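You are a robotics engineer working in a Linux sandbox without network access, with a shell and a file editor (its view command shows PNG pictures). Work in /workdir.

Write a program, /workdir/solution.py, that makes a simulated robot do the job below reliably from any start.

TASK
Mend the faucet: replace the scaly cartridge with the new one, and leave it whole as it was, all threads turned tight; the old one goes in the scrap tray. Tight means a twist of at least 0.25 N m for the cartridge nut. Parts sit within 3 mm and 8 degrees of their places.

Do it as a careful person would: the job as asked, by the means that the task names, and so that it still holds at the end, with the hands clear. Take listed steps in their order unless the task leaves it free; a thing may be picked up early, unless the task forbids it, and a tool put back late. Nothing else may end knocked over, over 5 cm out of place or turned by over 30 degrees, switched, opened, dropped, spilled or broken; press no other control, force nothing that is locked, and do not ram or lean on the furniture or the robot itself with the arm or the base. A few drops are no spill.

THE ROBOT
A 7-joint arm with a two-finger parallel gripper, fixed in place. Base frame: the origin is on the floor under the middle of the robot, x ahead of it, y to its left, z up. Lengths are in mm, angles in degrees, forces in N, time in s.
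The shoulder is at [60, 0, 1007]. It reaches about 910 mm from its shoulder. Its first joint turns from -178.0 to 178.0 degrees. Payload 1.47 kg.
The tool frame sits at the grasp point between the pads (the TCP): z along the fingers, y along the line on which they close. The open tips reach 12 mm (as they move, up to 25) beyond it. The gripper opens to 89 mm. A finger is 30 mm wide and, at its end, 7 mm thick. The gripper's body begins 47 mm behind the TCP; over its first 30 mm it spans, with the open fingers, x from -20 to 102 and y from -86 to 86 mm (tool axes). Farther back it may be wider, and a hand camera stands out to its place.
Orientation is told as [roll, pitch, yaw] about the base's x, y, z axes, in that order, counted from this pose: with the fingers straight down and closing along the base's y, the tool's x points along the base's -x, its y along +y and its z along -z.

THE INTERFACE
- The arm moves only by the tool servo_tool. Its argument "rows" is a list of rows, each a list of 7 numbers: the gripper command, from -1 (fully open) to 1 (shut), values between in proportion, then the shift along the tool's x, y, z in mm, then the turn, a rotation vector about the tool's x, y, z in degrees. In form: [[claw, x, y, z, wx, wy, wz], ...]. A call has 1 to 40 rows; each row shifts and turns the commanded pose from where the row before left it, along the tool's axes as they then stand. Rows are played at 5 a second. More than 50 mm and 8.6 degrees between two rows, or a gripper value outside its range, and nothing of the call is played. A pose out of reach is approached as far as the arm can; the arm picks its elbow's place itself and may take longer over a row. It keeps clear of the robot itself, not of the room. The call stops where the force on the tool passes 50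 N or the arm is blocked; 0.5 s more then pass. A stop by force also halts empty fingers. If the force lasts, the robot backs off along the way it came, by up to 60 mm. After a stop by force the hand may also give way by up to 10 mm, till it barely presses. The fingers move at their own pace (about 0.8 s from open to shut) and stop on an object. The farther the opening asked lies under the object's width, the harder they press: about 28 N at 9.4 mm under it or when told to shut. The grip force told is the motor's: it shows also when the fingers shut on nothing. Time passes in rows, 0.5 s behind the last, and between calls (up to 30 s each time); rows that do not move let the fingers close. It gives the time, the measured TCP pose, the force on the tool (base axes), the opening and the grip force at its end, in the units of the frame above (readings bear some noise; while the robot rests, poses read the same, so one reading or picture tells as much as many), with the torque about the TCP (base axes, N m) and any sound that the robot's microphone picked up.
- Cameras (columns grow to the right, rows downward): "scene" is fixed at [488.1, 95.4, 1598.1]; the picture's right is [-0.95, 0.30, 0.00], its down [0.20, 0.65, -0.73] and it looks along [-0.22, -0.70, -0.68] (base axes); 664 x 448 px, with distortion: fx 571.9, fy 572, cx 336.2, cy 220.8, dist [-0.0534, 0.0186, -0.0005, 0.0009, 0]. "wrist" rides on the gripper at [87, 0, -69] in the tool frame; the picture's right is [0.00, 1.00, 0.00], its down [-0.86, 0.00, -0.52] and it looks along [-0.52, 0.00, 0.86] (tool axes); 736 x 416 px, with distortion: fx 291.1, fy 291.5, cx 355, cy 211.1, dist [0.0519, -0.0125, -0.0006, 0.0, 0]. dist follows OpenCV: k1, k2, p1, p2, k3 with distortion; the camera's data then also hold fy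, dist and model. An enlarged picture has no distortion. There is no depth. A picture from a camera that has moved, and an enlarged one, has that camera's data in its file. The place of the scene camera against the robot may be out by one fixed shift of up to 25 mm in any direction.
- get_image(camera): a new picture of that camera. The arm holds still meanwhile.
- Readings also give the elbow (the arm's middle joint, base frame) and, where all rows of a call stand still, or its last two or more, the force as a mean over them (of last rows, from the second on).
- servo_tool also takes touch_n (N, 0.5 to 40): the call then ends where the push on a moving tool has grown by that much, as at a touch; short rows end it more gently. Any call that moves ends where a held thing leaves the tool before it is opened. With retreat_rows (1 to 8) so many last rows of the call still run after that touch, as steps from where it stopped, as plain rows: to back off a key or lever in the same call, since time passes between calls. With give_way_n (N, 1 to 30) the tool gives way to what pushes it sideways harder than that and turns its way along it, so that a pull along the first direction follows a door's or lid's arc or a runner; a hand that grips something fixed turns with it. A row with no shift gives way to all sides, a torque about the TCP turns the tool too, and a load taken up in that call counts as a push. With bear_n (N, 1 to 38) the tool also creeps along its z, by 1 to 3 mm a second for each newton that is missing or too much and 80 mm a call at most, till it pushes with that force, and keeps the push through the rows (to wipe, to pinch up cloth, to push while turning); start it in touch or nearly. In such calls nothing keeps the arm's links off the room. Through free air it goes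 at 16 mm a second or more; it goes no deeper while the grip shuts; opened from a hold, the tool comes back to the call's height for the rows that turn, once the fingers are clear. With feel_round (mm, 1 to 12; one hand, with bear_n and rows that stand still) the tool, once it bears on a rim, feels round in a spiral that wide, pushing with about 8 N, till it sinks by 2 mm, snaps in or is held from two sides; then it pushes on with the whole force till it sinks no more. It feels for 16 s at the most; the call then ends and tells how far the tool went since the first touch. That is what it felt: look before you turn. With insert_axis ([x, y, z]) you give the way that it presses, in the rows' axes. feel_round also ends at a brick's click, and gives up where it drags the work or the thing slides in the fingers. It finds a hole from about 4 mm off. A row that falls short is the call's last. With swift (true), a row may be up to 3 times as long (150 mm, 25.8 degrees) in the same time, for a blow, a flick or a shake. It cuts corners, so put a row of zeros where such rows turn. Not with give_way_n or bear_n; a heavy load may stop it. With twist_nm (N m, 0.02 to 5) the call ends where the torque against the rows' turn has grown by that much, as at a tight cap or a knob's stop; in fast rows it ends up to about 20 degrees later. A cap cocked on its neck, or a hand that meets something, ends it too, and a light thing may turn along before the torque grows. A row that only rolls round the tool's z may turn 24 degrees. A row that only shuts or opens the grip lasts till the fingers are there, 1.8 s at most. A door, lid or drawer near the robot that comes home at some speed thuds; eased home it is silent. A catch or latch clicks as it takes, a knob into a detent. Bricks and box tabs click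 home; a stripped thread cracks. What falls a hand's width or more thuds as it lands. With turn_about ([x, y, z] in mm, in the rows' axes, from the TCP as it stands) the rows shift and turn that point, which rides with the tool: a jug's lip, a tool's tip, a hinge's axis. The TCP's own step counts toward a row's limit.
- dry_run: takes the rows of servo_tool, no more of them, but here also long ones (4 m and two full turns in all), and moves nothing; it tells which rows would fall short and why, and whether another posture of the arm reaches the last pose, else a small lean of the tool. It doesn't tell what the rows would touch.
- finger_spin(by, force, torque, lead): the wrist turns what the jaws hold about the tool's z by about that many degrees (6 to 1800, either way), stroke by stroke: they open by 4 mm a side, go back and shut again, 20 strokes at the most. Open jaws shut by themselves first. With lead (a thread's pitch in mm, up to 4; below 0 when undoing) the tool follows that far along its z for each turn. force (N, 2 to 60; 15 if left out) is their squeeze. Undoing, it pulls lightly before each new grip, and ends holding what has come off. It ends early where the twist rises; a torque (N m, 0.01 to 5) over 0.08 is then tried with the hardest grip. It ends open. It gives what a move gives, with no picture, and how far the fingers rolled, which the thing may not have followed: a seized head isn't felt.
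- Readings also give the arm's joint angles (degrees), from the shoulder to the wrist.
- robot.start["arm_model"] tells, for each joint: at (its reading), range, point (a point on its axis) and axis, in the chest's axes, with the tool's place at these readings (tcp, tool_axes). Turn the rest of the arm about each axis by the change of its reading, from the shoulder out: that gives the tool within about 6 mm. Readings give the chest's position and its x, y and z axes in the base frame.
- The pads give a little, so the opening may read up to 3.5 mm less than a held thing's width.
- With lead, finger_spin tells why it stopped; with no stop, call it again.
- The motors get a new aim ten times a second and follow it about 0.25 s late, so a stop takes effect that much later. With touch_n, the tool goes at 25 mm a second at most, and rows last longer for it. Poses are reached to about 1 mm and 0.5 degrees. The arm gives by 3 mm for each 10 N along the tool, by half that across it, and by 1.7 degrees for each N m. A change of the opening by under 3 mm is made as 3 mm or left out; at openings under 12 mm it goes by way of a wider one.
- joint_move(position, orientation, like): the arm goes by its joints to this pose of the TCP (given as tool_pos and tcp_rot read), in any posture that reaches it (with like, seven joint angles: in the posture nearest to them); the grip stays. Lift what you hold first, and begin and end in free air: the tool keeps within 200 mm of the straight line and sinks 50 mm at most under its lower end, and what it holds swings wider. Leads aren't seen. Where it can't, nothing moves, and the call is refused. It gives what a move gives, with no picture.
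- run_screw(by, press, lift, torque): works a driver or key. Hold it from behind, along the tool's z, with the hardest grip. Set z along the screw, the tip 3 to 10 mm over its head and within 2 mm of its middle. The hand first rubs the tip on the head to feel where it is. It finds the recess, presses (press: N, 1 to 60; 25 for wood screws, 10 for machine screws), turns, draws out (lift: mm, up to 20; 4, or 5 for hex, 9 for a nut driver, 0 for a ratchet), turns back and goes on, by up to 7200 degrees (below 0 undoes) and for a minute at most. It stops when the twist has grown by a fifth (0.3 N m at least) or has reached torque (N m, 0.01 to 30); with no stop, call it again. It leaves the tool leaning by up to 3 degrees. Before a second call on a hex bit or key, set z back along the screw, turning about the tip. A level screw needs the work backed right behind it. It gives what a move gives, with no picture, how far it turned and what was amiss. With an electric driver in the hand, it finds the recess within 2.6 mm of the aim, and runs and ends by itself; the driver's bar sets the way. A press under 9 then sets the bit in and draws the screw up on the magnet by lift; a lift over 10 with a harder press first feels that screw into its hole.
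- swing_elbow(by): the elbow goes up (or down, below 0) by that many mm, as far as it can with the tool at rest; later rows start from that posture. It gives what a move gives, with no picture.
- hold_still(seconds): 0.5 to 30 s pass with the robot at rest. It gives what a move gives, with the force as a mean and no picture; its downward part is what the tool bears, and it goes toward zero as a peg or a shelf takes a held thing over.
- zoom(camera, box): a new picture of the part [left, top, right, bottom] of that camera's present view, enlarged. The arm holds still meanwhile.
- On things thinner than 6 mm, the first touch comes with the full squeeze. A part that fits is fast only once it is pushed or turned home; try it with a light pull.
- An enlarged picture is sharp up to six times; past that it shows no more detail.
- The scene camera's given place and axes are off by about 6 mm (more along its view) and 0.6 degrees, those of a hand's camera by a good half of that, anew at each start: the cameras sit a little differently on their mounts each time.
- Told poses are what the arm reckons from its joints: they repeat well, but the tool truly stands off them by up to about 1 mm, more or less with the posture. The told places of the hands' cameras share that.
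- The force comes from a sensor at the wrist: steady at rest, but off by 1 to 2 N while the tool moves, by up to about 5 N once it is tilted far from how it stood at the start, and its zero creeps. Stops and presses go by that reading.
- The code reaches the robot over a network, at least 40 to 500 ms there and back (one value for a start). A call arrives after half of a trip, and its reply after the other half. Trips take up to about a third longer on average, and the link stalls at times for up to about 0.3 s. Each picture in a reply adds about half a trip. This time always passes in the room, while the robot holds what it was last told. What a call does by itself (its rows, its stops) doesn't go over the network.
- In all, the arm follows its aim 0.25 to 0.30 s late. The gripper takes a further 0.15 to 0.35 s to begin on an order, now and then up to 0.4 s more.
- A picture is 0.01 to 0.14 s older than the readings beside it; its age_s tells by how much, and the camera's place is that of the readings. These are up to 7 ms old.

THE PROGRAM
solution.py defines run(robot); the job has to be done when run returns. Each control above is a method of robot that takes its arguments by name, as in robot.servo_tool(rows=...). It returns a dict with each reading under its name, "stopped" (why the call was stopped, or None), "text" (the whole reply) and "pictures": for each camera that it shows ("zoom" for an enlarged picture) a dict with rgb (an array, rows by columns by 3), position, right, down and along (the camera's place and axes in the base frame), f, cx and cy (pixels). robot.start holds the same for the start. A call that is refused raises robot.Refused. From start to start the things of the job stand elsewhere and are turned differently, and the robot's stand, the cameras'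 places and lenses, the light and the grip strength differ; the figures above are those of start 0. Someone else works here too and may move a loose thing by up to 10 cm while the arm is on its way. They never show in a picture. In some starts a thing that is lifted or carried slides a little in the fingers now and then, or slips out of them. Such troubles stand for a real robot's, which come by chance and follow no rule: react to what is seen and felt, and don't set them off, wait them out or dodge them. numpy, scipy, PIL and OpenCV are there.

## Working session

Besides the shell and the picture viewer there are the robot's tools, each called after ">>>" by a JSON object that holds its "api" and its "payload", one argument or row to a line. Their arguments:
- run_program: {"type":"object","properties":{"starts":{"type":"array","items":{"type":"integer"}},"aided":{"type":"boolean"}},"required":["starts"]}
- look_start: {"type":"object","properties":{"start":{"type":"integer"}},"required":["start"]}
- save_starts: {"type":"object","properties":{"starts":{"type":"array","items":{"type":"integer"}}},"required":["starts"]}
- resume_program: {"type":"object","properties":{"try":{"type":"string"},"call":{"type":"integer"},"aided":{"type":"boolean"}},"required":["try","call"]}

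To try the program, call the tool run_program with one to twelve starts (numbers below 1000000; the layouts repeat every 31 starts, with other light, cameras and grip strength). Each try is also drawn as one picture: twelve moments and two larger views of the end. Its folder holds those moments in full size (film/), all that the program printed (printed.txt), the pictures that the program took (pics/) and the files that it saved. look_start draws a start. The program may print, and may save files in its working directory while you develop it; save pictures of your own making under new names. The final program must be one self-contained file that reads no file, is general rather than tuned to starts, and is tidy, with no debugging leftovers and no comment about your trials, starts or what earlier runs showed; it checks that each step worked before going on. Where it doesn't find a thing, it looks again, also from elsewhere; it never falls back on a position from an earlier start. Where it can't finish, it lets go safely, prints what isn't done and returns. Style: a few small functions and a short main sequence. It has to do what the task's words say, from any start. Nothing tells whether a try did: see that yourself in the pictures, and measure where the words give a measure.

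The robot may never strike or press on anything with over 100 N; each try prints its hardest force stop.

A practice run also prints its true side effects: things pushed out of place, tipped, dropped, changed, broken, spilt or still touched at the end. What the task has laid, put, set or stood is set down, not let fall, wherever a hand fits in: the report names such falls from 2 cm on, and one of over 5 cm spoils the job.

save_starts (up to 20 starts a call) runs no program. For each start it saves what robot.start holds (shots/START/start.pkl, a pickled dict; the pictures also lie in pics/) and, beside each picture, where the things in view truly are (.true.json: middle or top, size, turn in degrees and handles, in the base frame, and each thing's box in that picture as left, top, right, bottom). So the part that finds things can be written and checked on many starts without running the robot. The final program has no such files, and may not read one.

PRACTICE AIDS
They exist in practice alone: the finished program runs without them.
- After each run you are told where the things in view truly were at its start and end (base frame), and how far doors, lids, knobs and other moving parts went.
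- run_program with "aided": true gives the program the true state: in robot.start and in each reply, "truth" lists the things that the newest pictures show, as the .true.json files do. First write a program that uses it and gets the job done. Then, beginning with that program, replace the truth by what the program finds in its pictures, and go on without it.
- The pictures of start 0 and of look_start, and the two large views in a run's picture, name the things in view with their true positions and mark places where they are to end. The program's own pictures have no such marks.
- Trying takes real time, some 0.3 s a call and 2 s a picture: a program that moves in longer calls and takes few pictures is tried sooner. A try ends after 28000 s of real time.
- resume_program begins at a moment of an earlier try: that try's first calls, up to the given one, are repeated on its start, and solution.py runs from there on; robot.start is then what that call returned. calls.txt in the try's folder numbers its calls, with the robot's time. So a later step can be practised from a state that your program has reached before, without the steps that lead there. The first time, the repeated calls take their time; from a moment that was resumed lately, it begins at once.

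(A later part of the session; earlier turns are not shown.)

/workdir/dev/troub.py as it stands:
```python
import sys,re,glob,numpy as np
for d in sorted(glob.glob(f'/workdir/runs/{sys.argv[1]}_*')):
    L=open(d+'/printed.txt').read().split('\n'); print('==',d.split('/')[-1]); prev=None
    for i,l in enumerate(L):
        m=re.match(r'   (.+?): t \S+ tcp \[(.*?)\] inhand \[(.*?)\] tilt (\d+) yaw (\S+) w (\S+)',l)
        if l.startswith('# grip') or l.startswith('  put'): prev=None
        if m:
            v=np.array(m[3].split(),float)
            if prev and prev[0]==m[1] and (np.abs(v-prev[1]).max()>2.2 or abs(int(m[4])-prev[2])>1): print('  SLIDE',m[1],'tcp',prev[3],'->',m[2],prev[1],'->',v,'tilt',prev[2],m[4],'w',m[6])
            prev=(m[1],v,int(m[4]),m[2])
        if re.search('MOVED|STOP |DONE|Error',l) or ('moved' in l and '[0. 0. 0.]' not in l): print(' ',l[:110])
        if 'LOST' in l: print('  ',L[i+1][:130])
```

>>> {"api": "run_program", "payload": {
  "starts": [9,10,11,12,13,14,15,16,17,18],
  "aided": true
}}

```text
start 9: the program ran to its end; ended at 331 s after 132 calls; force stops 0; side effects: mixer dome is still touched; picture: runs/018_start9/film.png
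truly, at the start (base frame, mm): new cartridge middle [386.0, -417.0, 860.0], turned 103.0 degrees; faucet handle middle [564.0, -405.0, 983.0], turned -135.0 degrees; cover ring middle [541.0, -428.0, 960.0], turned -135.0 degrees; mixer scrap top [391.0, -544.0, 824.0], turned -127.0 degrees
truly, at the end (base frame, mm): new cartridge middle [555.0, -422.0, 965.0], turned 90.0 degrees; faucet handle middle [562.0, -236.0, 834.0], turned -45.0 degrees; cartridge nut middle [578.0, -413.0, 860.0], turned 39.0 degrees; cover ring middle [586.0, -259.0, 989.0], turned 132.0 degrees; scaly cartridge middle [391.0, -543.0, 864.0], turned 136.0 degrees; mixer scrap top [391.0, -544.0, 824.0], turned -127.0 degrees; spare faucet body middle [555.0, -412.0, 886.0], turned -134.0 degrees; scrap tray middle [391.0, -544.0, 831.0], turned -127.0 degrees
truly, parts that move: sprung arm of the tongs turns from 0 (shut) to 12 (open) degrees: 12 at the start, 12 to 12 on the way, 12 at the end; straightener arm turns from -9 (shut) to 0 (open) degrees: -9 at the start, -9 to -9 on the way, -9 at the end; hair dryer switch slides from 0 (shut) to 18 (open) mm: 0 at the start, 0 to 0 on the way, 0 at the end
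48.3 [] 
   faucet handle: t 327.1-328.6 tcp [ 586. -259.  986.] inhand [-32.8   1.  151.8] tilt 0 yaw -45.0 w 48.3 [] 
## LOST | clock: 328.6 | tool_pos: [586.4, -259.1, 985.6] | tcp_rot: [0.0, -0.3, 134.9] | ft_force: [0.3, 0.4, 0.0] | torque: [-0.04, 0.05, 0.01] | gripper_width: 48.3 | gripper_force: 27.5 | joint angles: [-17.7, 23.0, -10.8, 84.0, 4.5, 73.7, 16.1] | joints allow a turn about the tool's z of: [170.0, -200.0]
{'name': 'faucet handle', 'centre': [562.0, -236.0, 834.0], 'size': [109.0, 44.0, 29.0], 'yaw': -45.0, 'tilt': 0, 'foot_top_z': [820.0, 849.0]}
STOP lost faucet handle

start 10: the program ran to its end; ended at 250 s after 83 calls; force stops 0; side effects: none; picture: runs/018_start10/film.png
truly, at the start (base frame, mm): new cartridge middle [528.0, -299.0, 860.0], turned 138.0 degrees; faucet handle middle [599.0, -369.0, 983.0], turned -135.0 degrees; cover ring middle [576.0, -392.0, 960.0], turned -135.0 degrees; mixer scrap top [442.0, -493.0, 824.0], turned -173.0 degrees
truly, at the end (base frame, mm): new cartridge middle [574.0, -392.0, 950.0], turned 147.0 degrees; faucet handle middle [597.0, -199.0, 834.0], turned -44.0 degrees; cartridge nut middle [680.0, -235.0, 830.0], turned -102.0 degrees; cover ring middle [672.0, -155.0, 828.0], turned -135.0 degrees; spare faucet body middle [595.0, -372.0, 886.0], turned -136.0 degrees; lipstick cap middle [757.0, -431.0, 871.0], turned -135.0 degrees; lipstick middle [757.0, -431.0, 853.0], turned -135.0 degrees; makeup sponge middle [817.0, -392.0, 834.0]; wax pot middle [932.0, -327.0, 864.0], turned -155.0 degrees; towel tongs middle [613.0, -549.0, 828.0], turned -135.0 degrees; face cream lid middle [891.0, -495.0, 866.0], turned -135.0 degrees; right bench drawer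 middle [610.0, -465.0, 669.0], slid to 0.0 (shut 0.0, open 400.0); face cream jar middle [891.0, -495.0, 844.0], turned -135.0 degrees; sprung arm of the tongs middle [622.0, -578.0, 828.0], turned to 12.0 degrees (shut 0.0, open 12.0); straightener arm middle [830.0, -610.0, 872.0], turned to -9.0 degrees (shut -9.0, open 0.0); hair straightener middle [843.0, -624.0, 837.0], turned -135.0 degrees
truly, parts that move: sprung arm of the tongs turns from 0 (shut) to 12 (open) degrees: 12 at the start, 12 to 12 on the way, 12 at the end; straightener arm turns from -9 (shut) to 0 (open) degrees: -9 at the start, -9 to -9 on the way, -9 at the end; right bench drawer slides from 0 (shut) to 400 (open) mm: 0 at the start, 0 to 0 on the way, 0 at the end; hair dryer switch slides from 0 (shut) to 18 (open) mm: 0 at the start, 0 to 0 on the way, 0 at the end
ol; the commanded pose is 
## LOST | clock: 246.8 | tool_pos: [684.8, -240.8, 901.7] | tcp_rot: [0.3, 0.4, -135.0] | ft_force: [0.4, 0.1, 0.1] | torque: [-0.01, 0.06, -0.01] | gripper_width: 23.7 | gripper_force: 1.5 | joint angles: [-22.1, 44.3, 1.6, 63.6, -0.9, 71.6, -65.6] | joints allow a turn about the tool's z of: [260.0, -120.0] | stopped in row 4: the held thing left the tool; the commanded pose is now the measured one
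{'name': 'cartridge nut', 'centre': [680.0, -235.0, 830.0], 'size': [38.0, 41.0, 20.0], 'yaw': -102.0, 'tilt': 0, 'foot_top_z': [820.0, 840.0]}
STOP lost cartridge nut

start 11: the program ran to its end; ended at 382 s after 133 calls; force stops 0; side effects: none; picture: runs/018_start11/film.png
truly, at the start (base frame, mm): new cartridge middle [432.0, -376.0, 860.0], turned 132.0 degrees; faucet handle middle [529.0, -440.0, 983.0], turned -135.0 degrees; cover ring middle [506.0, -463.0, 960.0], turned -135.0 degrees; mixer scrap top [355.0, -566.0, 824.0], turned -165.0 degrees; spare faucet body middle [526.0, -443.0, 886.0], turned -135.0 degrees
truly, at the end (base frame, mm): faucet handle middle [528.0, -440.0, 984.0], turned -135.0 degrees; cover ring middle [505.0, -463.0, 960.0], turned -135.0 degrees; scaly cartridge middle [354.0, -567.0, 864.0], turned 135.0 degrees; mixer scrap top [355.0, -566.0, 824.0], turned -165.0 degrees; spare faucet body middle [526.0, -443.0, 886.0], turned -135.0 degrees; lipstick cap middle [686.0, -502.0, 871.0], turned -135.0 degrees; towel tongs middle [542.0, -620.0, 828.0], turned -135.0 degrees; lipstick middle [686.0, -502.0, 853.0], turned -135.0 degrees; scrap tray middle [355.0, -566.0, 831.0], turned -165.0 degrees; sprung arm of the tongs middle [551.0, -649.0, 828.0], turned to 12.0 degrees (shut 0.0, open 12.0); makeup sponge middle [746.0, -463.0, 834.0]; hair dryer middle [621.0, -791.0, 853.0], turned -135.0 degrees; face cream lid middle [820.0, -566.0, 866.0], turned -135.0 degrees; straightener arm middle [759.0, -681.0, 872.0], turned to -9.0 degrees (shut -9.0, open 0.0); right bench drawer middle [539.0, -536.0, 669.0], slid to 0.0 (shut 0.0, open 400.0); face cream jar middle [820.0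, -566.0, 844.0], turned -135.0 degrees
truly, parts that move: sprung arm of the tongs turns from 0 (shut) to 12 (open) degrees: 12 at the start, 12 to 12 on the way, 12 at the end; straightener arm turns from -9 (shut) to 0 (open) degrees: -9 at the start, -9 to -9 on the way, -9 at the end; right bench drawer slides from 0 (shut) to 400 (open) mm: 0 at the start, 0 to 0 on the way, 0 at the end; hair dryer switch slides from 0 (shut) to 18 (open) mm: 0 at the start, 0 to 0 on the way, 0 at the end
3  -0.2  10.9] tilt 0 yaw -45.0 w 43.6 [] 
   faucet handle: t 372.9-376.1 tcp [ 506. -463. 1030.] inhand [-31.2  -0.1  10.8] tilt 0 yaw -135.0 w 43.6 [] 
   faucet handle: t 376.1-377.1 tcp [ 506. -463. 1022.] inhand [-31.4  -0.1  11.1] tilt 0 yaw -135.0 w 43.6 [] 
   faucet handle: t 377.1-380.0 tcp [ 506. -462.  995.] inhand [-31.3   0.2  11.4] tilt 0 yaw -135.0 w 43.6 [] stopped in row 12: the force on the tool changed by as much as was ask
{'name': 'faucet handle', 'centre': [528.0, -440.0, 984.0], 'size': [109.0, 44.0, 29.0], 'yaw': -135.0, 'tilt': 0, 'foot_top_z': [970.0, 999.0]}
DONE

start 12: the program ran to its end; ended at 466 s after 142 calls; force stops 0; side effects: none; picture: runs/018_start12/film.png
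truly, at the start (base frame, mm): new cartridge middle [393.0, -424.0, 860.0], turned 108.0 degrees; faucet handle middle [564.0, -405.0, 983.0], turned -135.0 degrees; cover ring middle [541.0, -428.0, 960.0], turned -135.0 degrees; mixer scrap top [468.0, -575.0, 824.0], turned 27.0 degrees
truly, at the end (base frame, mm): new cartridge middle [538.0, -427.0, 950.0], turned 43.0 degrees; faucet handle middle [566.0, -407.0, 986.0], turned -140.0 degrees; cover ring middle [538.0, -427.0, 960.0], turned -135.0 degrees; scaly cartridge middle [434.0, -512.0, 864.0], turned 148.0 degrees; mixer scrap top [447.0, -533.0, 824.0], turned 28.0 degrees; spare faucet body middle [559.0, -407.0, 886.0], turned -137.0 degrees; lipstick cap middle [721.0, -467.0, 871.0], turned -135.0 degrees; scrap tray middle [447.0, -533.0, 831.0], turned 28.0 degrees; towel tongs middle [578.0, -585.0, 828.0], turned -135.0 degrees; lipstick middle [721.0, -467.0, 853.0], turned -135.0 degrees; sprung arm of the tongs middle [586.0, -614.0, 828.0], turned to 12.0 degrees (shut 0.0, open 12.0); makeup sponge middle [781.0, -428.0, 834.0]; hair dryer middle [656.0, -756.0, 853.0], turned -135.0 degrees; face cream lid middle [856.0, -530.0, 866.0], turned -135.0 degrees; straightener arm middle [794.0, -646.0, 872.0], turned to -9.0 degrees (shut -9.0, open 0.0); right bench drawer middle [575.0, -500.0, 669.0], slid to 0.0 (shut 0.0, open 400.0)
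truly, parts that move: sprung arm of the tongs turns from 0 (shut) to 12 (open) degrees: 12 at the start, 12 to 12 on the way, 12 at the end; straightener arm turns from -9 (shut) to 0 (open) degrees: -9 at the start, -9 to -9 on the way, -9 at the end; right bench drawer slides from 0 (shut) to 400 (open) mm: 0 at the start, 0 to 0 on the way, 0 at the end; hair dryer switch slides from 0 (shut) to 18 (open) mm: 0 at the start, 0 to 0 on the way, 0 at the end
 -3.1  12.3] tilt 0 yaw -51.0 w 43.3 [] 
   faucet handle: t 455.7-459.7 tcp [ 540. -427. 1030.] inhand [-32.3  -3.9  11.9] tilt 0 yaw -141.0 w 43.3 [] 
   faucet handle: t 459.7-460.9 tcp [ 540. -427. 1022.] inhand [-32.3  -4.   11.9] tilt 0 yaw -141.0 w 43.3 [] 
   faucet handle: t 460.9-462.8 tcp [ 540. -428. 1015.] inhand [-32.3  -3.4  11.8] tilt 0 yaw -141.0 w 43.3 [] stopped in row 5: the force on the tool changed by as much as was aske
{'name': 'faucet handle', 'centre': [566.0, -407.0, 986.0], 'size': [109.0, 44.0, 29.0], 'yaw': -140.0, 'tilt': 25, 'foot_top_z': [948.0, 1023.0]}
DONE

start 13: the program ran to its end; ended at 412 s after 132 calls; force stops 0; side effects: none; picture: runs/018_start13/film.png
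truly, at the start (base frame, mm): new cartridge middle [238.0, -427.0, 860.0], turned 94.0 degrees; faucet handle middle [387.0, -440.0, 983.0], turned -135.0 degrees; cover ring middle [364.0, -463.0, 960.0], turned -135.0 degrees; mixer scrap top [175.0, -551.0, 824.0], turned -110.0 degrees
truly, at the end (base frame, mm): faucet handle middle [387.0, -440.0, 983.0], turned -135.0 degrees; cover ring middle [364.0, -463.0, 960.0], turned -129.0 degrees; scaly cartridge middle [174.0, -551.0, 864.0], turned 135.0 degrees; mixer scrap top [175.0, -551.0, 824.0], turned -110.0 degrees; spare faucet body middle [384.0, -443.0, 886.0], turned -135.0 degrees; lipstick cap middle [545.0, -502.0, 871.0], turned -135.0 degrees; towel tongs middle [401.0, -620.0, 828.0], turned -135.0 degrees; lipstick middle [545.0, -502.0, 853.0], turned -135.0 degrees; sprung arm of the tongs middle [410.0, -649.0, 828.0], turned to 12.0 degrees (shut 0.0, open 12.0); scrap tray middle [175.0, -551.0, 831.0], turned -110.0 degrees; makeup sponge middle [605.0, -463.0, 834.0]; hair dryer middle [479.0, -791.0, 853.0], turned -135.0 degrees; face cream lid middle [679.0, -566.0, 866.0], turned -135.0 degrees; straightener arm middle [618.0, -681.0, 872.0], turned to -9.0 degrees (shut -9.0, open 0.0); right bench drawer middle [398.0, -536.0, 669.0], slid to 0.0 (shut 0.0, open 400.0); face cream jar middle [679.0, -566.0, 844.0], turned -135.0 degrees
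truly, parts that move: sprung arm of the tongs turns from 0 (shut) to 12 (open) degrees: 12 at the start, 12 to 12 on the way, 12 at the end; straightener arm turns from -9 (shut) to 0 (open) degrees: -9 at the start, -9 to -9 on the way, -9 at the end; right bench drawer slides from 0 (shut) to 400 (open) mm: 0 at the start, 0 to 0 on the way, 0 at the end; hair dryer switch slides from 0 (shut) to 18 (open) mm: 0 at the start, 0 to 0 on the way, 0 at the end
5  -0.   10.3] tilt 0 yaw -41.0 w 43.6 [] 
   faucet handle: t 401.1-404.4 tcp [ 364. -463. 1029.] inhand [-32.7   0.   10.1] tilt 0 yaw -135.0 w 43.6 [] 
   faucet handle: t 404.4-405.7 tcp [ 364. -462. 1021.] inhand [-32.5   0.2  10.1] tilt 0 yaw -135.0 w 43.6 [] 
   faucet handle: t 405.7-408.8 tcp [ 364. -463.  995.] inhand [-32.5  -0.5  10.7] tilt 0 yaw -135.0 w 43.6 [] stopped in row 12: the force on the tool changed by as much as was ask
{'name': 'faucet handle', 'centre': [387.0, -440.0, 983.0], 'size': [109.0, 44.0, 29.0], 'yaw': -135.0, 'tilt': 2, 'foot_top_z': [968.0, 999.0]}
DONE

start 14: the program ran to its end; ended at 46 s after 25 calls; force stops 0; side effects: none; picture: runs/018_start14/film.png
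truly, at the start (base frame, mm): new cartridge middle [381.0, -335.0, 860.0], turned -62.0 degrees; faucet handle middle [529.0, -299.0, 983.0], turned -135.0 degrees; cover ring middle [506.0, -322.0, 960.0], turned -135.0 degrees; mixer scrap top [363.0, -470.0, 824.0], turned -66.0 degrees
truly, at the end (base frame, mm): new cartridge middle [381.0, -335.0, 860.0], turned -62.0 degrees; faucet handle middle [531.0, -138.0, 834.0], turned -41.0 degrees; cartridge nut middle [506.0, -322.0, 953.0], turned -135.0 degrees; cover ring middle [603.0, -88.0, 828.0], turned -129.0 degrees; scaly cartridge middle [506.0, -322.0, 950.0], turned -135.0 degrees; mixer scrap top [363.0, -470.0, 824.0], turned -66.0 degrees; spare faucet body middle [526.0, -301.0, 886.0], turned -135.0 degrees; makeup sponge middle [746.0, -322.0, 834.0]; lipstick cap middle [686.0, -360.0, 871.0], turned -135.0 degrees; lipstick middle [686.0, -360.0, 853.0], turned -135.0 degrees; right bench drawer middle [539.0, -394.0, 669.0], slid to 0.0 (shut 0.0, open 400.0); towel tongs middle [542.0, -479.0, 828.0], turned -135.0 degrees; face cream lid middle [820.0, -424.0, 866.0], turned -135.0 degrees; face cream jar middle [820.0, -424.0, 844.0], turned -135.0 degrees; sprung arm of the tongs middle [551.0, -508.0, 828.0], turned to 12.0 degrees (shut 0.0, open 12.0)
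truly, parts that move: sprung arm of the tongs turns from 0 (shut) to 12 (open) degrees: 12 at the start, 12 to 12 on the way, 12 at the end; straightener arm turns from -9 (shut) to 0 (open) degrees: -9 at the start, -9 to -9 on the way, -9 at the end; right bench drawer slides from 0 (shut) to 400 (open) mm: 0 at the start, 0 to 0 on the way, 0 at the end
the tool; the commanded pose is 
## LOST | clock: 42.3 | tool_pos: [601.3, -85.6, 860.1] | tcp_rot: [0.2, -0.2, -135.1] | ft_force: [0.1, -0.6, 0.1] | torque: [0.07, 0.02, 0.01] | gripper_width: 0.0 | gripper_force: 21.1 | joint angles: [-27.7, 22.8, 20.9, 107.0, -10.5, 51.9, -46.7] | joints allow a turn about the tool's z of: [260.0, -160.0] | stopped in row 1: the held thing left the tool; the commanded pose is now the measured one
{'name': 'cover ring', 'centre': [603.0, -88.0, 828.0], 'size': [49.0, 49.0, 16.0], 'yaw': -129.0, 'tilt': 0, 'foot_top_z': [820.0, 836.0]}
STOP lost cover ring

start 15: the program ran to its end; ended at 170 s after 38 calls; force stops 0; side effects: none; picture: runs/018_start15/film.png
truly, at the start (base frame, mm): new cartridge middle [432.0, -477.0, 860.0], turned -171.0 degrees; faucet handle middle [564.0, -405.0, 983.0], turned -135.0 degrees; cover ring middle [541.0, -428.0, 960.0], turned -135.0 degrees; mixer scrap top [332.0, -517.0, 824.0], turned 48.0 degrees; scrap tray middle [332.0, -517.0, 831.0], turned 48.0 degrees
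truly, at the end (base frame, mm): new cartridge middle [432.0, -477.0, 860.0], turned -171.0 degrees; faucet handle middle [560.0, -234.0, 834.0], turned -45.0 degrees; cartridge nut middle [542.0, -425.0, 969.0], turned -17.0 degrees; scaly cartridge middle [541.0, -428.0, 950.0], turned -135.0 degrees; mixer scrap top [332.0, -517.0, 824.0], turned 48.0 degrees; spare faucet body middle [561.0, -407.0, 886.0], turned -135.0 degrees; lipstick cap middle [721.0, -467.0, 871.0], turned -135.0 degrees; towel tongs middle [578.0, -585.0, 828.0], turned -135.0 degrees; lipstick middle [721.0, -467.0, 853.0], turned -135.0 degrees; sprung arm of the tongs middle [586.0, -614.0, 828.0], turned to 12.0 degrees (shut 0.0, open 12.0); scrap tray middle [332.0, -517.0, 831.0], turned 48.0 degrees; makeup sponge middle [781.0, -428.0, 834.0]; hair dryer middle [656.0, -756.0, 853.0], turned -135.0 degrees; face cream lid middle [856.0, -530.0, 866.0], turned -135.0 degrees; right bench drawer middle [575.0, -500.0, 669.0], slid to 0.0 (shut 0.0, open 400.0); straightener arm middle [794.0, -646.0, 872.0], turned to -9.0 degrees (shut -9.0, open 0.0)
truly, parts that move: sprung arm of the tongs turns from 0 (shut) to 12 (open) degrees: 12 at the start, 12 to 12 on the way, 12 at the end; straightener arm turns from -9 (shut) to 0 (open) degrees: -9 at the start, -9 to -9 on the way, -9 at the end; right bench drawer slides from 0 (shut) to 400 (open) mm: 0 at the start, 0 to 0 on the way, 0 at the end
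 cartridge nut: t 168.0-170.1 tcp [ 541. -428. 1030.] inhand [ 2.2  2.4 61.1] tilt 21 yaw -17.0 w 26.9 [] stopped in row 4: the held thing left the tool; the commanded pose is 
## STOPPED | clock: 170.1 | tool_pos: [541.1, -427.8, 1030.1] | tcp_rot: [0.0, -0.4, -54.0] | ft_force: [0.1, 0.0, 0.1] | torque: [0.02, 0.02, -0.01] | gripper_width: 26.9 | gripper_force: 0.1 | joint angles: [-50.6, 39.2, 17.3, 52.5, -10.9, 89.2, -163.0] | joints allow a turn about the tool's z of: [350.0, -10.0] | stopped in row 4: the held thing left the tool; the commanded pose is now the measured one
STOP stopped

start 16: the program ran to its end; ended at 261 s after 85 calls; force stops 0; side effects: mixer worn was dropped, not set down; picture: runs/018_start16/film.png
truly, at the start (base frame, mm): new cartridge middle [389.0, -489.0, 860.0], turned 119.0 degrees; faucet handle middle [529.0, -440.0, 983.0], turned -135.0 degrees; cover ring middle [506.0, -463.0, 960.0], turned -135.0 degrees; mixer scrap top [367.0, -667.0, 824.0], turned -122.0 degrees
truly, at the end (base frame, mm): new cartridge middle [504.0, -462.0, 950.0], turned 59.0 degrees; faucet handle middle [527.0, -271.0, 834.0], turned -45.0 degrees; cartridge nut middle [639.0, -330.0, 839.0], turned -118.0 degrees; cover ring middle [601.0, -226.0, 828.0], turned -135.0 degrees; scaly cartridge middle [363.0, -557.0, 838.0], turned 45.0 degrees; mixer scrap top [367.0, -667.0, 824.0], turned -122.0 degrees; spare faucet body middle [524.0, -442.0, 886.0], turned -136.0 degrees; lipstick cap middle [686.0, -502.0, 871.0], turned -135.0 degrees; lipstick middle [686.0, -502.0, 853.0], turned -135.0 degrees; makeup sponge middle [746.0, -463.0, 834.0]; towel tongs middle [542.0, -620.0, 828.0], turned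 -135.0 degrees; face cream jar middle [820.0, -566.0, 844.0], turned -135.0 degrees; sprung arm of the tongs middle [551.0, -649.0, 828.0], turned to 12.0 degrees (shut 0.0, open 12.0); right bench drawer middle [539.0, -536.0, 669.0], slid to 0.0 (shut 0.0, open 400.0); straightener arm middle [759.0, -681.0, 872.0], turned to -9.0 degrees (shut -9.0, open 0.0); hair straightener middle [773.0, -695.0, 837.0], turned -135.0 degrees
truly, parts that move: sprung arm of the tongs turns from 0 (shut) to 12 (open) degrees: 12 at the start, 12 to 12 on the way, 12 at the end; straightener arm turns from -9 (shut) to 0 (open) degrees: -9 at the start, -9 to -9 on the way, -9 at the end; right bench drawer slides from 0 (shut) to 400 (open) mm: 0 at the start, 0 to 0 on the way, 0 at the end; hair dryer switch slides from 0 (shut) to 18 (open) mm: 0 at the start, 0 to 0 on the way, 0 at the end
e commanded pose is 
## LOST | clock: 257.8 | tool_pos: [616.3, -311.8, 970.4] | tcp_rot: [-0.2, -0.2, -135.1] | ft_force: [0.3, -0.1, -0.5] | torque: [0.02, 0.06, -0.01] | gripper_width: 0.0 | gripper_force: 11.7 | joint angles: [-46.5, 37.7, 27.7, 67.1, -16.9, 79.2, -65.6] | joints allow a turn about the tool's z of: [260.0, -120.0] | stopped in row 4: the held thing left the tool; the commanded pose is now the measured one
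{'name': 'cartridge nut', 'centre': [639.0, -330.0, 839.0], 'size': [38.0, 41.0, 20.0], 'yaw': -118.0, 'tilt': 96, 'foot_top_z': [811.0, 867.0]}
STOP lost cartridge nut

start 17: the program ran to its end; ended at 461 s after 132 calls; force stops 0; side effects: none; picture: runs/018_start17/film.png
truly, at the start (base frame, mm): new cartridge middle [364.0, -413.0, 860.0], turned 146.0 degrees; faucet handle middle [493.0, -334.0, 983.0], turned -135.0 degrees; cover ring middle [470.0, -357.0, 960.0], turned -135.0 degrees; mixer scrap top [319.0, -525.0, 824.0], turned -127.0 degrees
truly, at the end (base frame, mm): new cartridge middle [467.0, -355.0, 950.0], turned 90.0 degrees; faucet handle middle [493.0, -333.0, 988.0], turned -134.0 degrees; cover ring middle [467.0, -356.0, 960.0], turned -138.0 degrees; scaly cartridge middle [320.0, -522.0, 864.0], turned 133.0 degrees; mixer scrap top [319.0, -525.0, 824.0], turned -127.0 degrees; spare faucet body middle [488.0, -336.0, 886.0], turned -137.0 degrees; lipstick cap middle [651.0, -396.0, 871.0], turned -135.0 degrees; towel tongs middle [507.0, -514.0, 828.0], turned -135.0 degrees; lipstick middle [651.0, -396.0, 853.0], turned -135.0 degrees; sprung arm of the tongs middle [516.0, -543.0, 828.0], turned to 12.0 degrees (shut 0.0, open 12.0); scrap tray middle [319.0, -525.0, 831.0], turned -127.0 degrees; makeup sponge middle [711.0, -357.0, 834.0]; hair dryer middle [585.0, -685.0, 853.0], turned -135.0 degrees; face cream lid middle [785.0, -460.0, 866.0], turned -135.0 degrees; straightener arm middle [724.0, -575.0, 872.0], turned to -9.0 degrees (shut -9.0, open 0.0); right bench drawer middle [504.0, -430.0, 669.0], slid to 0.0 (shut 0.0, open 400.0)
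truly, parts that move: sprung arm of the tongs turns from 0 (shut) to 12 (open) degrees: 12 at the start, 12 to 12 on the way, 12 at the end; straightener arm turns from -9 (shut) to 0 (open) degrees: -9 at the start, -9 to -9 on the way, -9 at the end; right bench drawer slides from 0 (shut) to 400 (open) mm: 0 at the start, 0 to 0 on the way, 0 at the end; hair dryer switch slides from 0 (shut) to 18 (open) mm: 0 at the start, 0 to 0 on the way, 0 at the end
  0.    9.9] tilt 0 yaw -45.0 w 43.6 [] 
   faucet handle: t 452.2-455.3 tcp [ 470. -358. 1030.] inhand [-31.4  -1.   10.7] tilt 1 yaw -136.0 w 43.6 [] 
   faucet handle: t 455.3-456.4 tcp [ 470. -358. 1023.] inhand [-31.8  -1.4  10.4] tilt 1 yaw -136.0 w 43.6 [] 
   faucet handle: t 456.4-458.3 tcp [ 470. -358. 1015.] inhand [-31.2  -0.7  10.4] tilt 1 yaw -136.0 w 43.6 [] stopped in row 5: the force on the tool changed by as much as was aske
{'name': 'faucet handle', 'centre': [493.0, -333.0, 988.0], 'size': [109.0, 44.0, 29.0], 'yaw': -134.0, 'tilt': 25, 'foot_top_z': [951.0, 1024.0]}
DONE

start 18: the program ran to its end; ended at 42 s after 24 calls; force stops 0; side effects: mixer dome on the floor; picture: runs/018_start18/film.png
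truly, at the start (base frame, mm): new cartridge middle [309.0, -477.0, 860.0], turned 35.0 degrees; faucet handle middle [458.0, -511.0, 983.0], turned -135.0 degrees; cover ring middle [435.0, -534.0, 960.0], turned -135.0 degrees; mixer scrap top [314.0, -636.0, 824.0], turned 66.0 degrees
truly, at the end (base frame, mm): new cartridge middle [309.0, -477.0, 860.0], turned 35.0 degrees; faucet handle middle [455.0, -342.0, 834.0], turned -45.0 degrees; mixer scrap top [314.0, -636.0, 824.0], turned 66.0 degrees; spare faucet body middle [455.0, -513.0, 886.0], turned -135.0 degrees; makeup sponge middle [675.0, -534.0, 834.0]; lipstick cap middle [615.0, -573.0, 871.0], turned -135.0 degrees; lipstick middle [615.0, -573.0, 853.0], turned -135.0 degrees; wax pot middle [791.0, -468.0, 864.0], turned -155.0 degrees; right bench drawer middle [469.0, -606.0, 669.0], slid to 0.0 (shut 0.0, open 400.0); towel tongs middle [472.0, -691.0, 828.0], turned -135.0 degrees; face cream lid middle [750.0, -636.0, 866.0], turned -135.0 degrees; face cream jar middle [750.0, -636.0, 844.0], turned -135.0 degrees; scrap tray middle [314.0, -636.0, 831.0], turned 66.0 degrees
truly, parts that move: sprung arm of the tongs turns from 0 (shut) to 12 (open) degrees: 12 at the start, 12 to 12 on the way, 12 at the end; straightener arm turns from -9 (shut) to 0 (open) degrees: -9 at the start, -9 to -9 on the way, -9 at the end; right bench drawer slides from 0 (shut) to 400 (open) mm: 0 at the start, 0 to 0 on the way, 0 at the end
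nded pose is 
## LOST | clock: 39.2 | tool_pos: [530.2, -296.4, 901.0] | tcp_rot: [-0.2, 0.1, -134.8] | ft_force: [-0.1, 0.0, -0.4] | torque: [-0.01, -0.01, 0.0] | gripper_width: 20.4 | gripper_force: 1.9 | joint angles: [-57.5, 22.4, 28.9, 101.9, -12.2, 59.0, -69.3] | joints allow a turn about the tool's z of: [260.0, -130.0] | heard: thud, thud | stopped in row 4: the held thing left the tool; the commanded pose is now the measured one
{'name': 'cover ring', 'centre': [523.0, -291.0, 8.0], 'size': [49.0, 49.0, 16.0], 'yaw': -144.0, 'tilt': 0, 'foot_top_z': [0.0, 16.0]}
STOP lost cover ring
```

```bash
cd /workdir; python3 dev/troub.py 017 | grep -E "==|SLIDE"; python3 dev/troub.py 018
```

```text
== 017_start1
  SLIDE cartridge nut tcp  625. -342. 1030. ->  707. -254.  923. [-0.1  0.1 26.7] -> [-0.7  0.1 32. ] tilt 1 1 w 35.5
  SLIDE cartridge nut tcp  707. -254.  870. ->  708. -254.  865. [-0.1 -0.3 32.4] -> [-0.4 -3.6 34.8] tilt 1 0 w 0.0
== 017_start2
  SLIDE faucet handle tcp  494. -432. 1031. ->  534. -328.  986. [-32.9   0.2  11.9] -> [-32.6   0.5  14.1] tilt 1 5 w 43.6
  SLIDE faucet handle tcp  508. -396. 1029. ->  470. -499. 1030. [-31.7   0.1  11.4] -> [-30.9  -0.4  14. ] tilt 0 4 w 43.6
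== 017_start3
== 017_start4
== 017_start5
  SLIDE faucet handle tcp  570. -295.  861. ->  570. -295.  845. [-32.   -1.6  11.5] -> [-32.4  -1.8  10.9] tilt 2 0 w 43.6
  SLIDE new cartridge tcp  432. -360.  900. ->  433. -359.  979. [-0.2  1.1 29.5] -> [ 35.8  43.8 141.4] tilt 0 90 w 0.0
== 017_start6
== 017_start7
== 017_start8
== 018_start10
  SLIDE faucet handle tcp  619. -222.  860. ->  619. -222.  844. [-31.    0.4  11.3] -> [-31.5  -0.6  10.2] tilt 2 0 w 43.7
   {'name': 'cartridge nut', 'centre': [680.0, -235.0, 830.0], 'size': [38.0, 41.0, 20.0], 'yaw': -102.0, 'tilt': 0, 'foot_top_z': [8
  STOP lost cartridge nut
== 018_start11
  DONE
== 018_start12
  SLIDE faucet handle tcp  541. -429. 1031. ->  558. -361. 1031. [-33.6  -0.2  12.2] -> [-33.   -0.4  14. ] tilt 2 6 w 43.7
  SLIDE faucet handle tcp  558. -361. 1031. ->  584. -259.  986. [-33.   -0.4  14. ] -> [-31.5   0.5  17.6] tilt 6 13 w 43.7
  SLIDE faucet handle tcp  584. -259.  986. ->  585. -259.  861. [-31.5   0.5  17.6] -> [-31.   -0.3  19.6] tilt 13 16 w 43.7
  SLIDE faucet handle tcp  585. -259.  861. ->  585. -259.  850. [-31.   -0.3  19.6] -> [-31.2  -0.4  18.6] tilt 16 14 w 43.7
  SLIDE cartridge nut tcp  581. -371. 1030. ->  650. -276.  985. [-0.1 -0.1 21.3] -> [-0.3  0.1 23.9] tilt 1 1 w 35.7
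  MOVED (late) faucet handle [ 587.98097039 -262.98097039    0.        ] [ 654.98097039 -276.98097039    0.     
  DONE
== 018_start13
  SLIDE faucet handle tcp  365. -462. 1030. ->  382. -394. 1030. [-30.9  -0.1  11. ] -> [-16.1   0.8  40.5] tilt 2 46 w 43.6
  SLIDE faucet handle tcp  407. -292.  985. ->  407. -292.  861. [-16.6   0.1  40.8] -> [-25.4   1.8  29.7] tilt 46 19 w 43.6
  SLIDE faucet handle tcp  407. -292.  861. ->  407. -292.  858. [-25.4   1.8  29.7] -> [-26.2   1.   27.4] tilt 19 16 w 43.6
  DONE
== 018_start14
  SLIDE faucet handle tcp  505. -324. 1032. ->  523. -256. 1031. [-33.5  -0.1  11.9] -> [-20.4   1.2  41.1] tilt 1 44 w 43.5
  SLIDE faucet handle tcp  549. -153.  986. ->  550. -154.  862. [-20.3   1.7  41.2] -> [-28.6   2.2  30.5] tilt 44 18 w 43.5
  SLIDE faucet handle tcp  550. -154.  862. ->  550. -153.  860. [-28.6   2.2  30.5] -> [-29.1   2.1  28.9] tilt 18 15 w 43.5
  SLIDE cover ring tcp 602. -85. 985. -> 602. -86. 861. [ 0.6  0.1 18. ] -> [ 0.3  1.8 32.6] tilt 0 0 w 47.1
   {'name': 'cover ring', 'centre': [603.0, -88.0, 828.0], 'size': [49.0, 49.0, 16.0], 'yaw': -129.0, 'tilt': 0, 'foot_top_z': [820.0
  STOP lost cover ring
== 018_start15
  STOP stopped
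== 018_start16
  SLIDE cartridge nut tcp  616. -312.  900. ->  616. -312.  970. [-0.3  0.3 17.5] -> [  3.   30.1 131.3] tilt 0 97 w 0.0
   {'name': 'cartridge nut', 'centre': [639.0, -330.0, 839.0], 'size': [38.0, 41.0, 20.0], 'yaw': -118.0, 'tilt': 96, 'foot_top_z': [
  STOP lost cartridge nut
== 018_start17
  SLIDE faucet handle tcp  513. -187.  984. ->  513. -187.  860. [-22.    0.6  33.1] -> [-27.8   0.8  26.7] tilt 38 21 w 43.6
  SLIDE faucet handle tcp  513. -187.  860. ->  513. -188.  855. [-27.8   0.8  26.7] -> [-29.    0.7  23.6] tilt 21 17 w 43.6
  SLIDE cartridge nut tcp  470. -357. 1000. ->  471. -357.  994. [-1.4 -0.1 19. ] -> [-0.9 -0.1 18.5] tilt 0 4 w 37.9
  DONE
== 018_start18
  SLIDE faucet handle tcp  478. -364.  985. ->  478. -364.  861. [-32.8   0.9  11. ] -> [-33.    0.3  12.9] tilt 2 5 w 43.6
  SLIDE cover ring tcp  530. -297.  985. ->  530. -296.  901. [-0.8 -0.4 17.6] -> [  53.3 -187.2  734.8] tilt 0 72 w 20.4
   {'name': 'cover ring', 'centre': [523.0, -291.0, 8.0], 'size': [49.0, 49.0, 16.0], 'yaw': -144.0, 'tilt': 0, 'foot_top_z': [0.0, 1
  STOP lost cover ring
== 018_start9
  SLIDE faucet handle tcp  585. -257.  860. ->  585. -257.  845. [-31.6   0.5  11.3] -> [-32.    0.4   9.8] tilt 2 0 w 43.5
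  SLIDE cartridge nut tcp  541. -428. 1034. ->  541. -426. 1006. [ 0.4  0.2 17.9] -> [ 0.8 -0.1 17.1] tilt 0 11 w 38.1
  SLIDE cartridge nut tcp  541. -426. 1006. ->  542. -427. 1006. [ 0.8 -0.1 17.1] -> [ 1.1  0.5 17.5] tilt 11 15 w 38.1
  SLIDE faucet handle tcp  586. -259.  900. ->  586. -259.  986. [-32.8   0.4  66.5] -> [-32.8   1.  151.8] tilt 0 0 w 48.3
   {'name': 'faucet handle', 'centre': [562.0, -236.0, 834.0], 'size': [109.0, 44.0, 29.0], 'yaw': -45.0, 'tilt': 0, 'foot_top_z': [8
  STOP lost faucet handle
```

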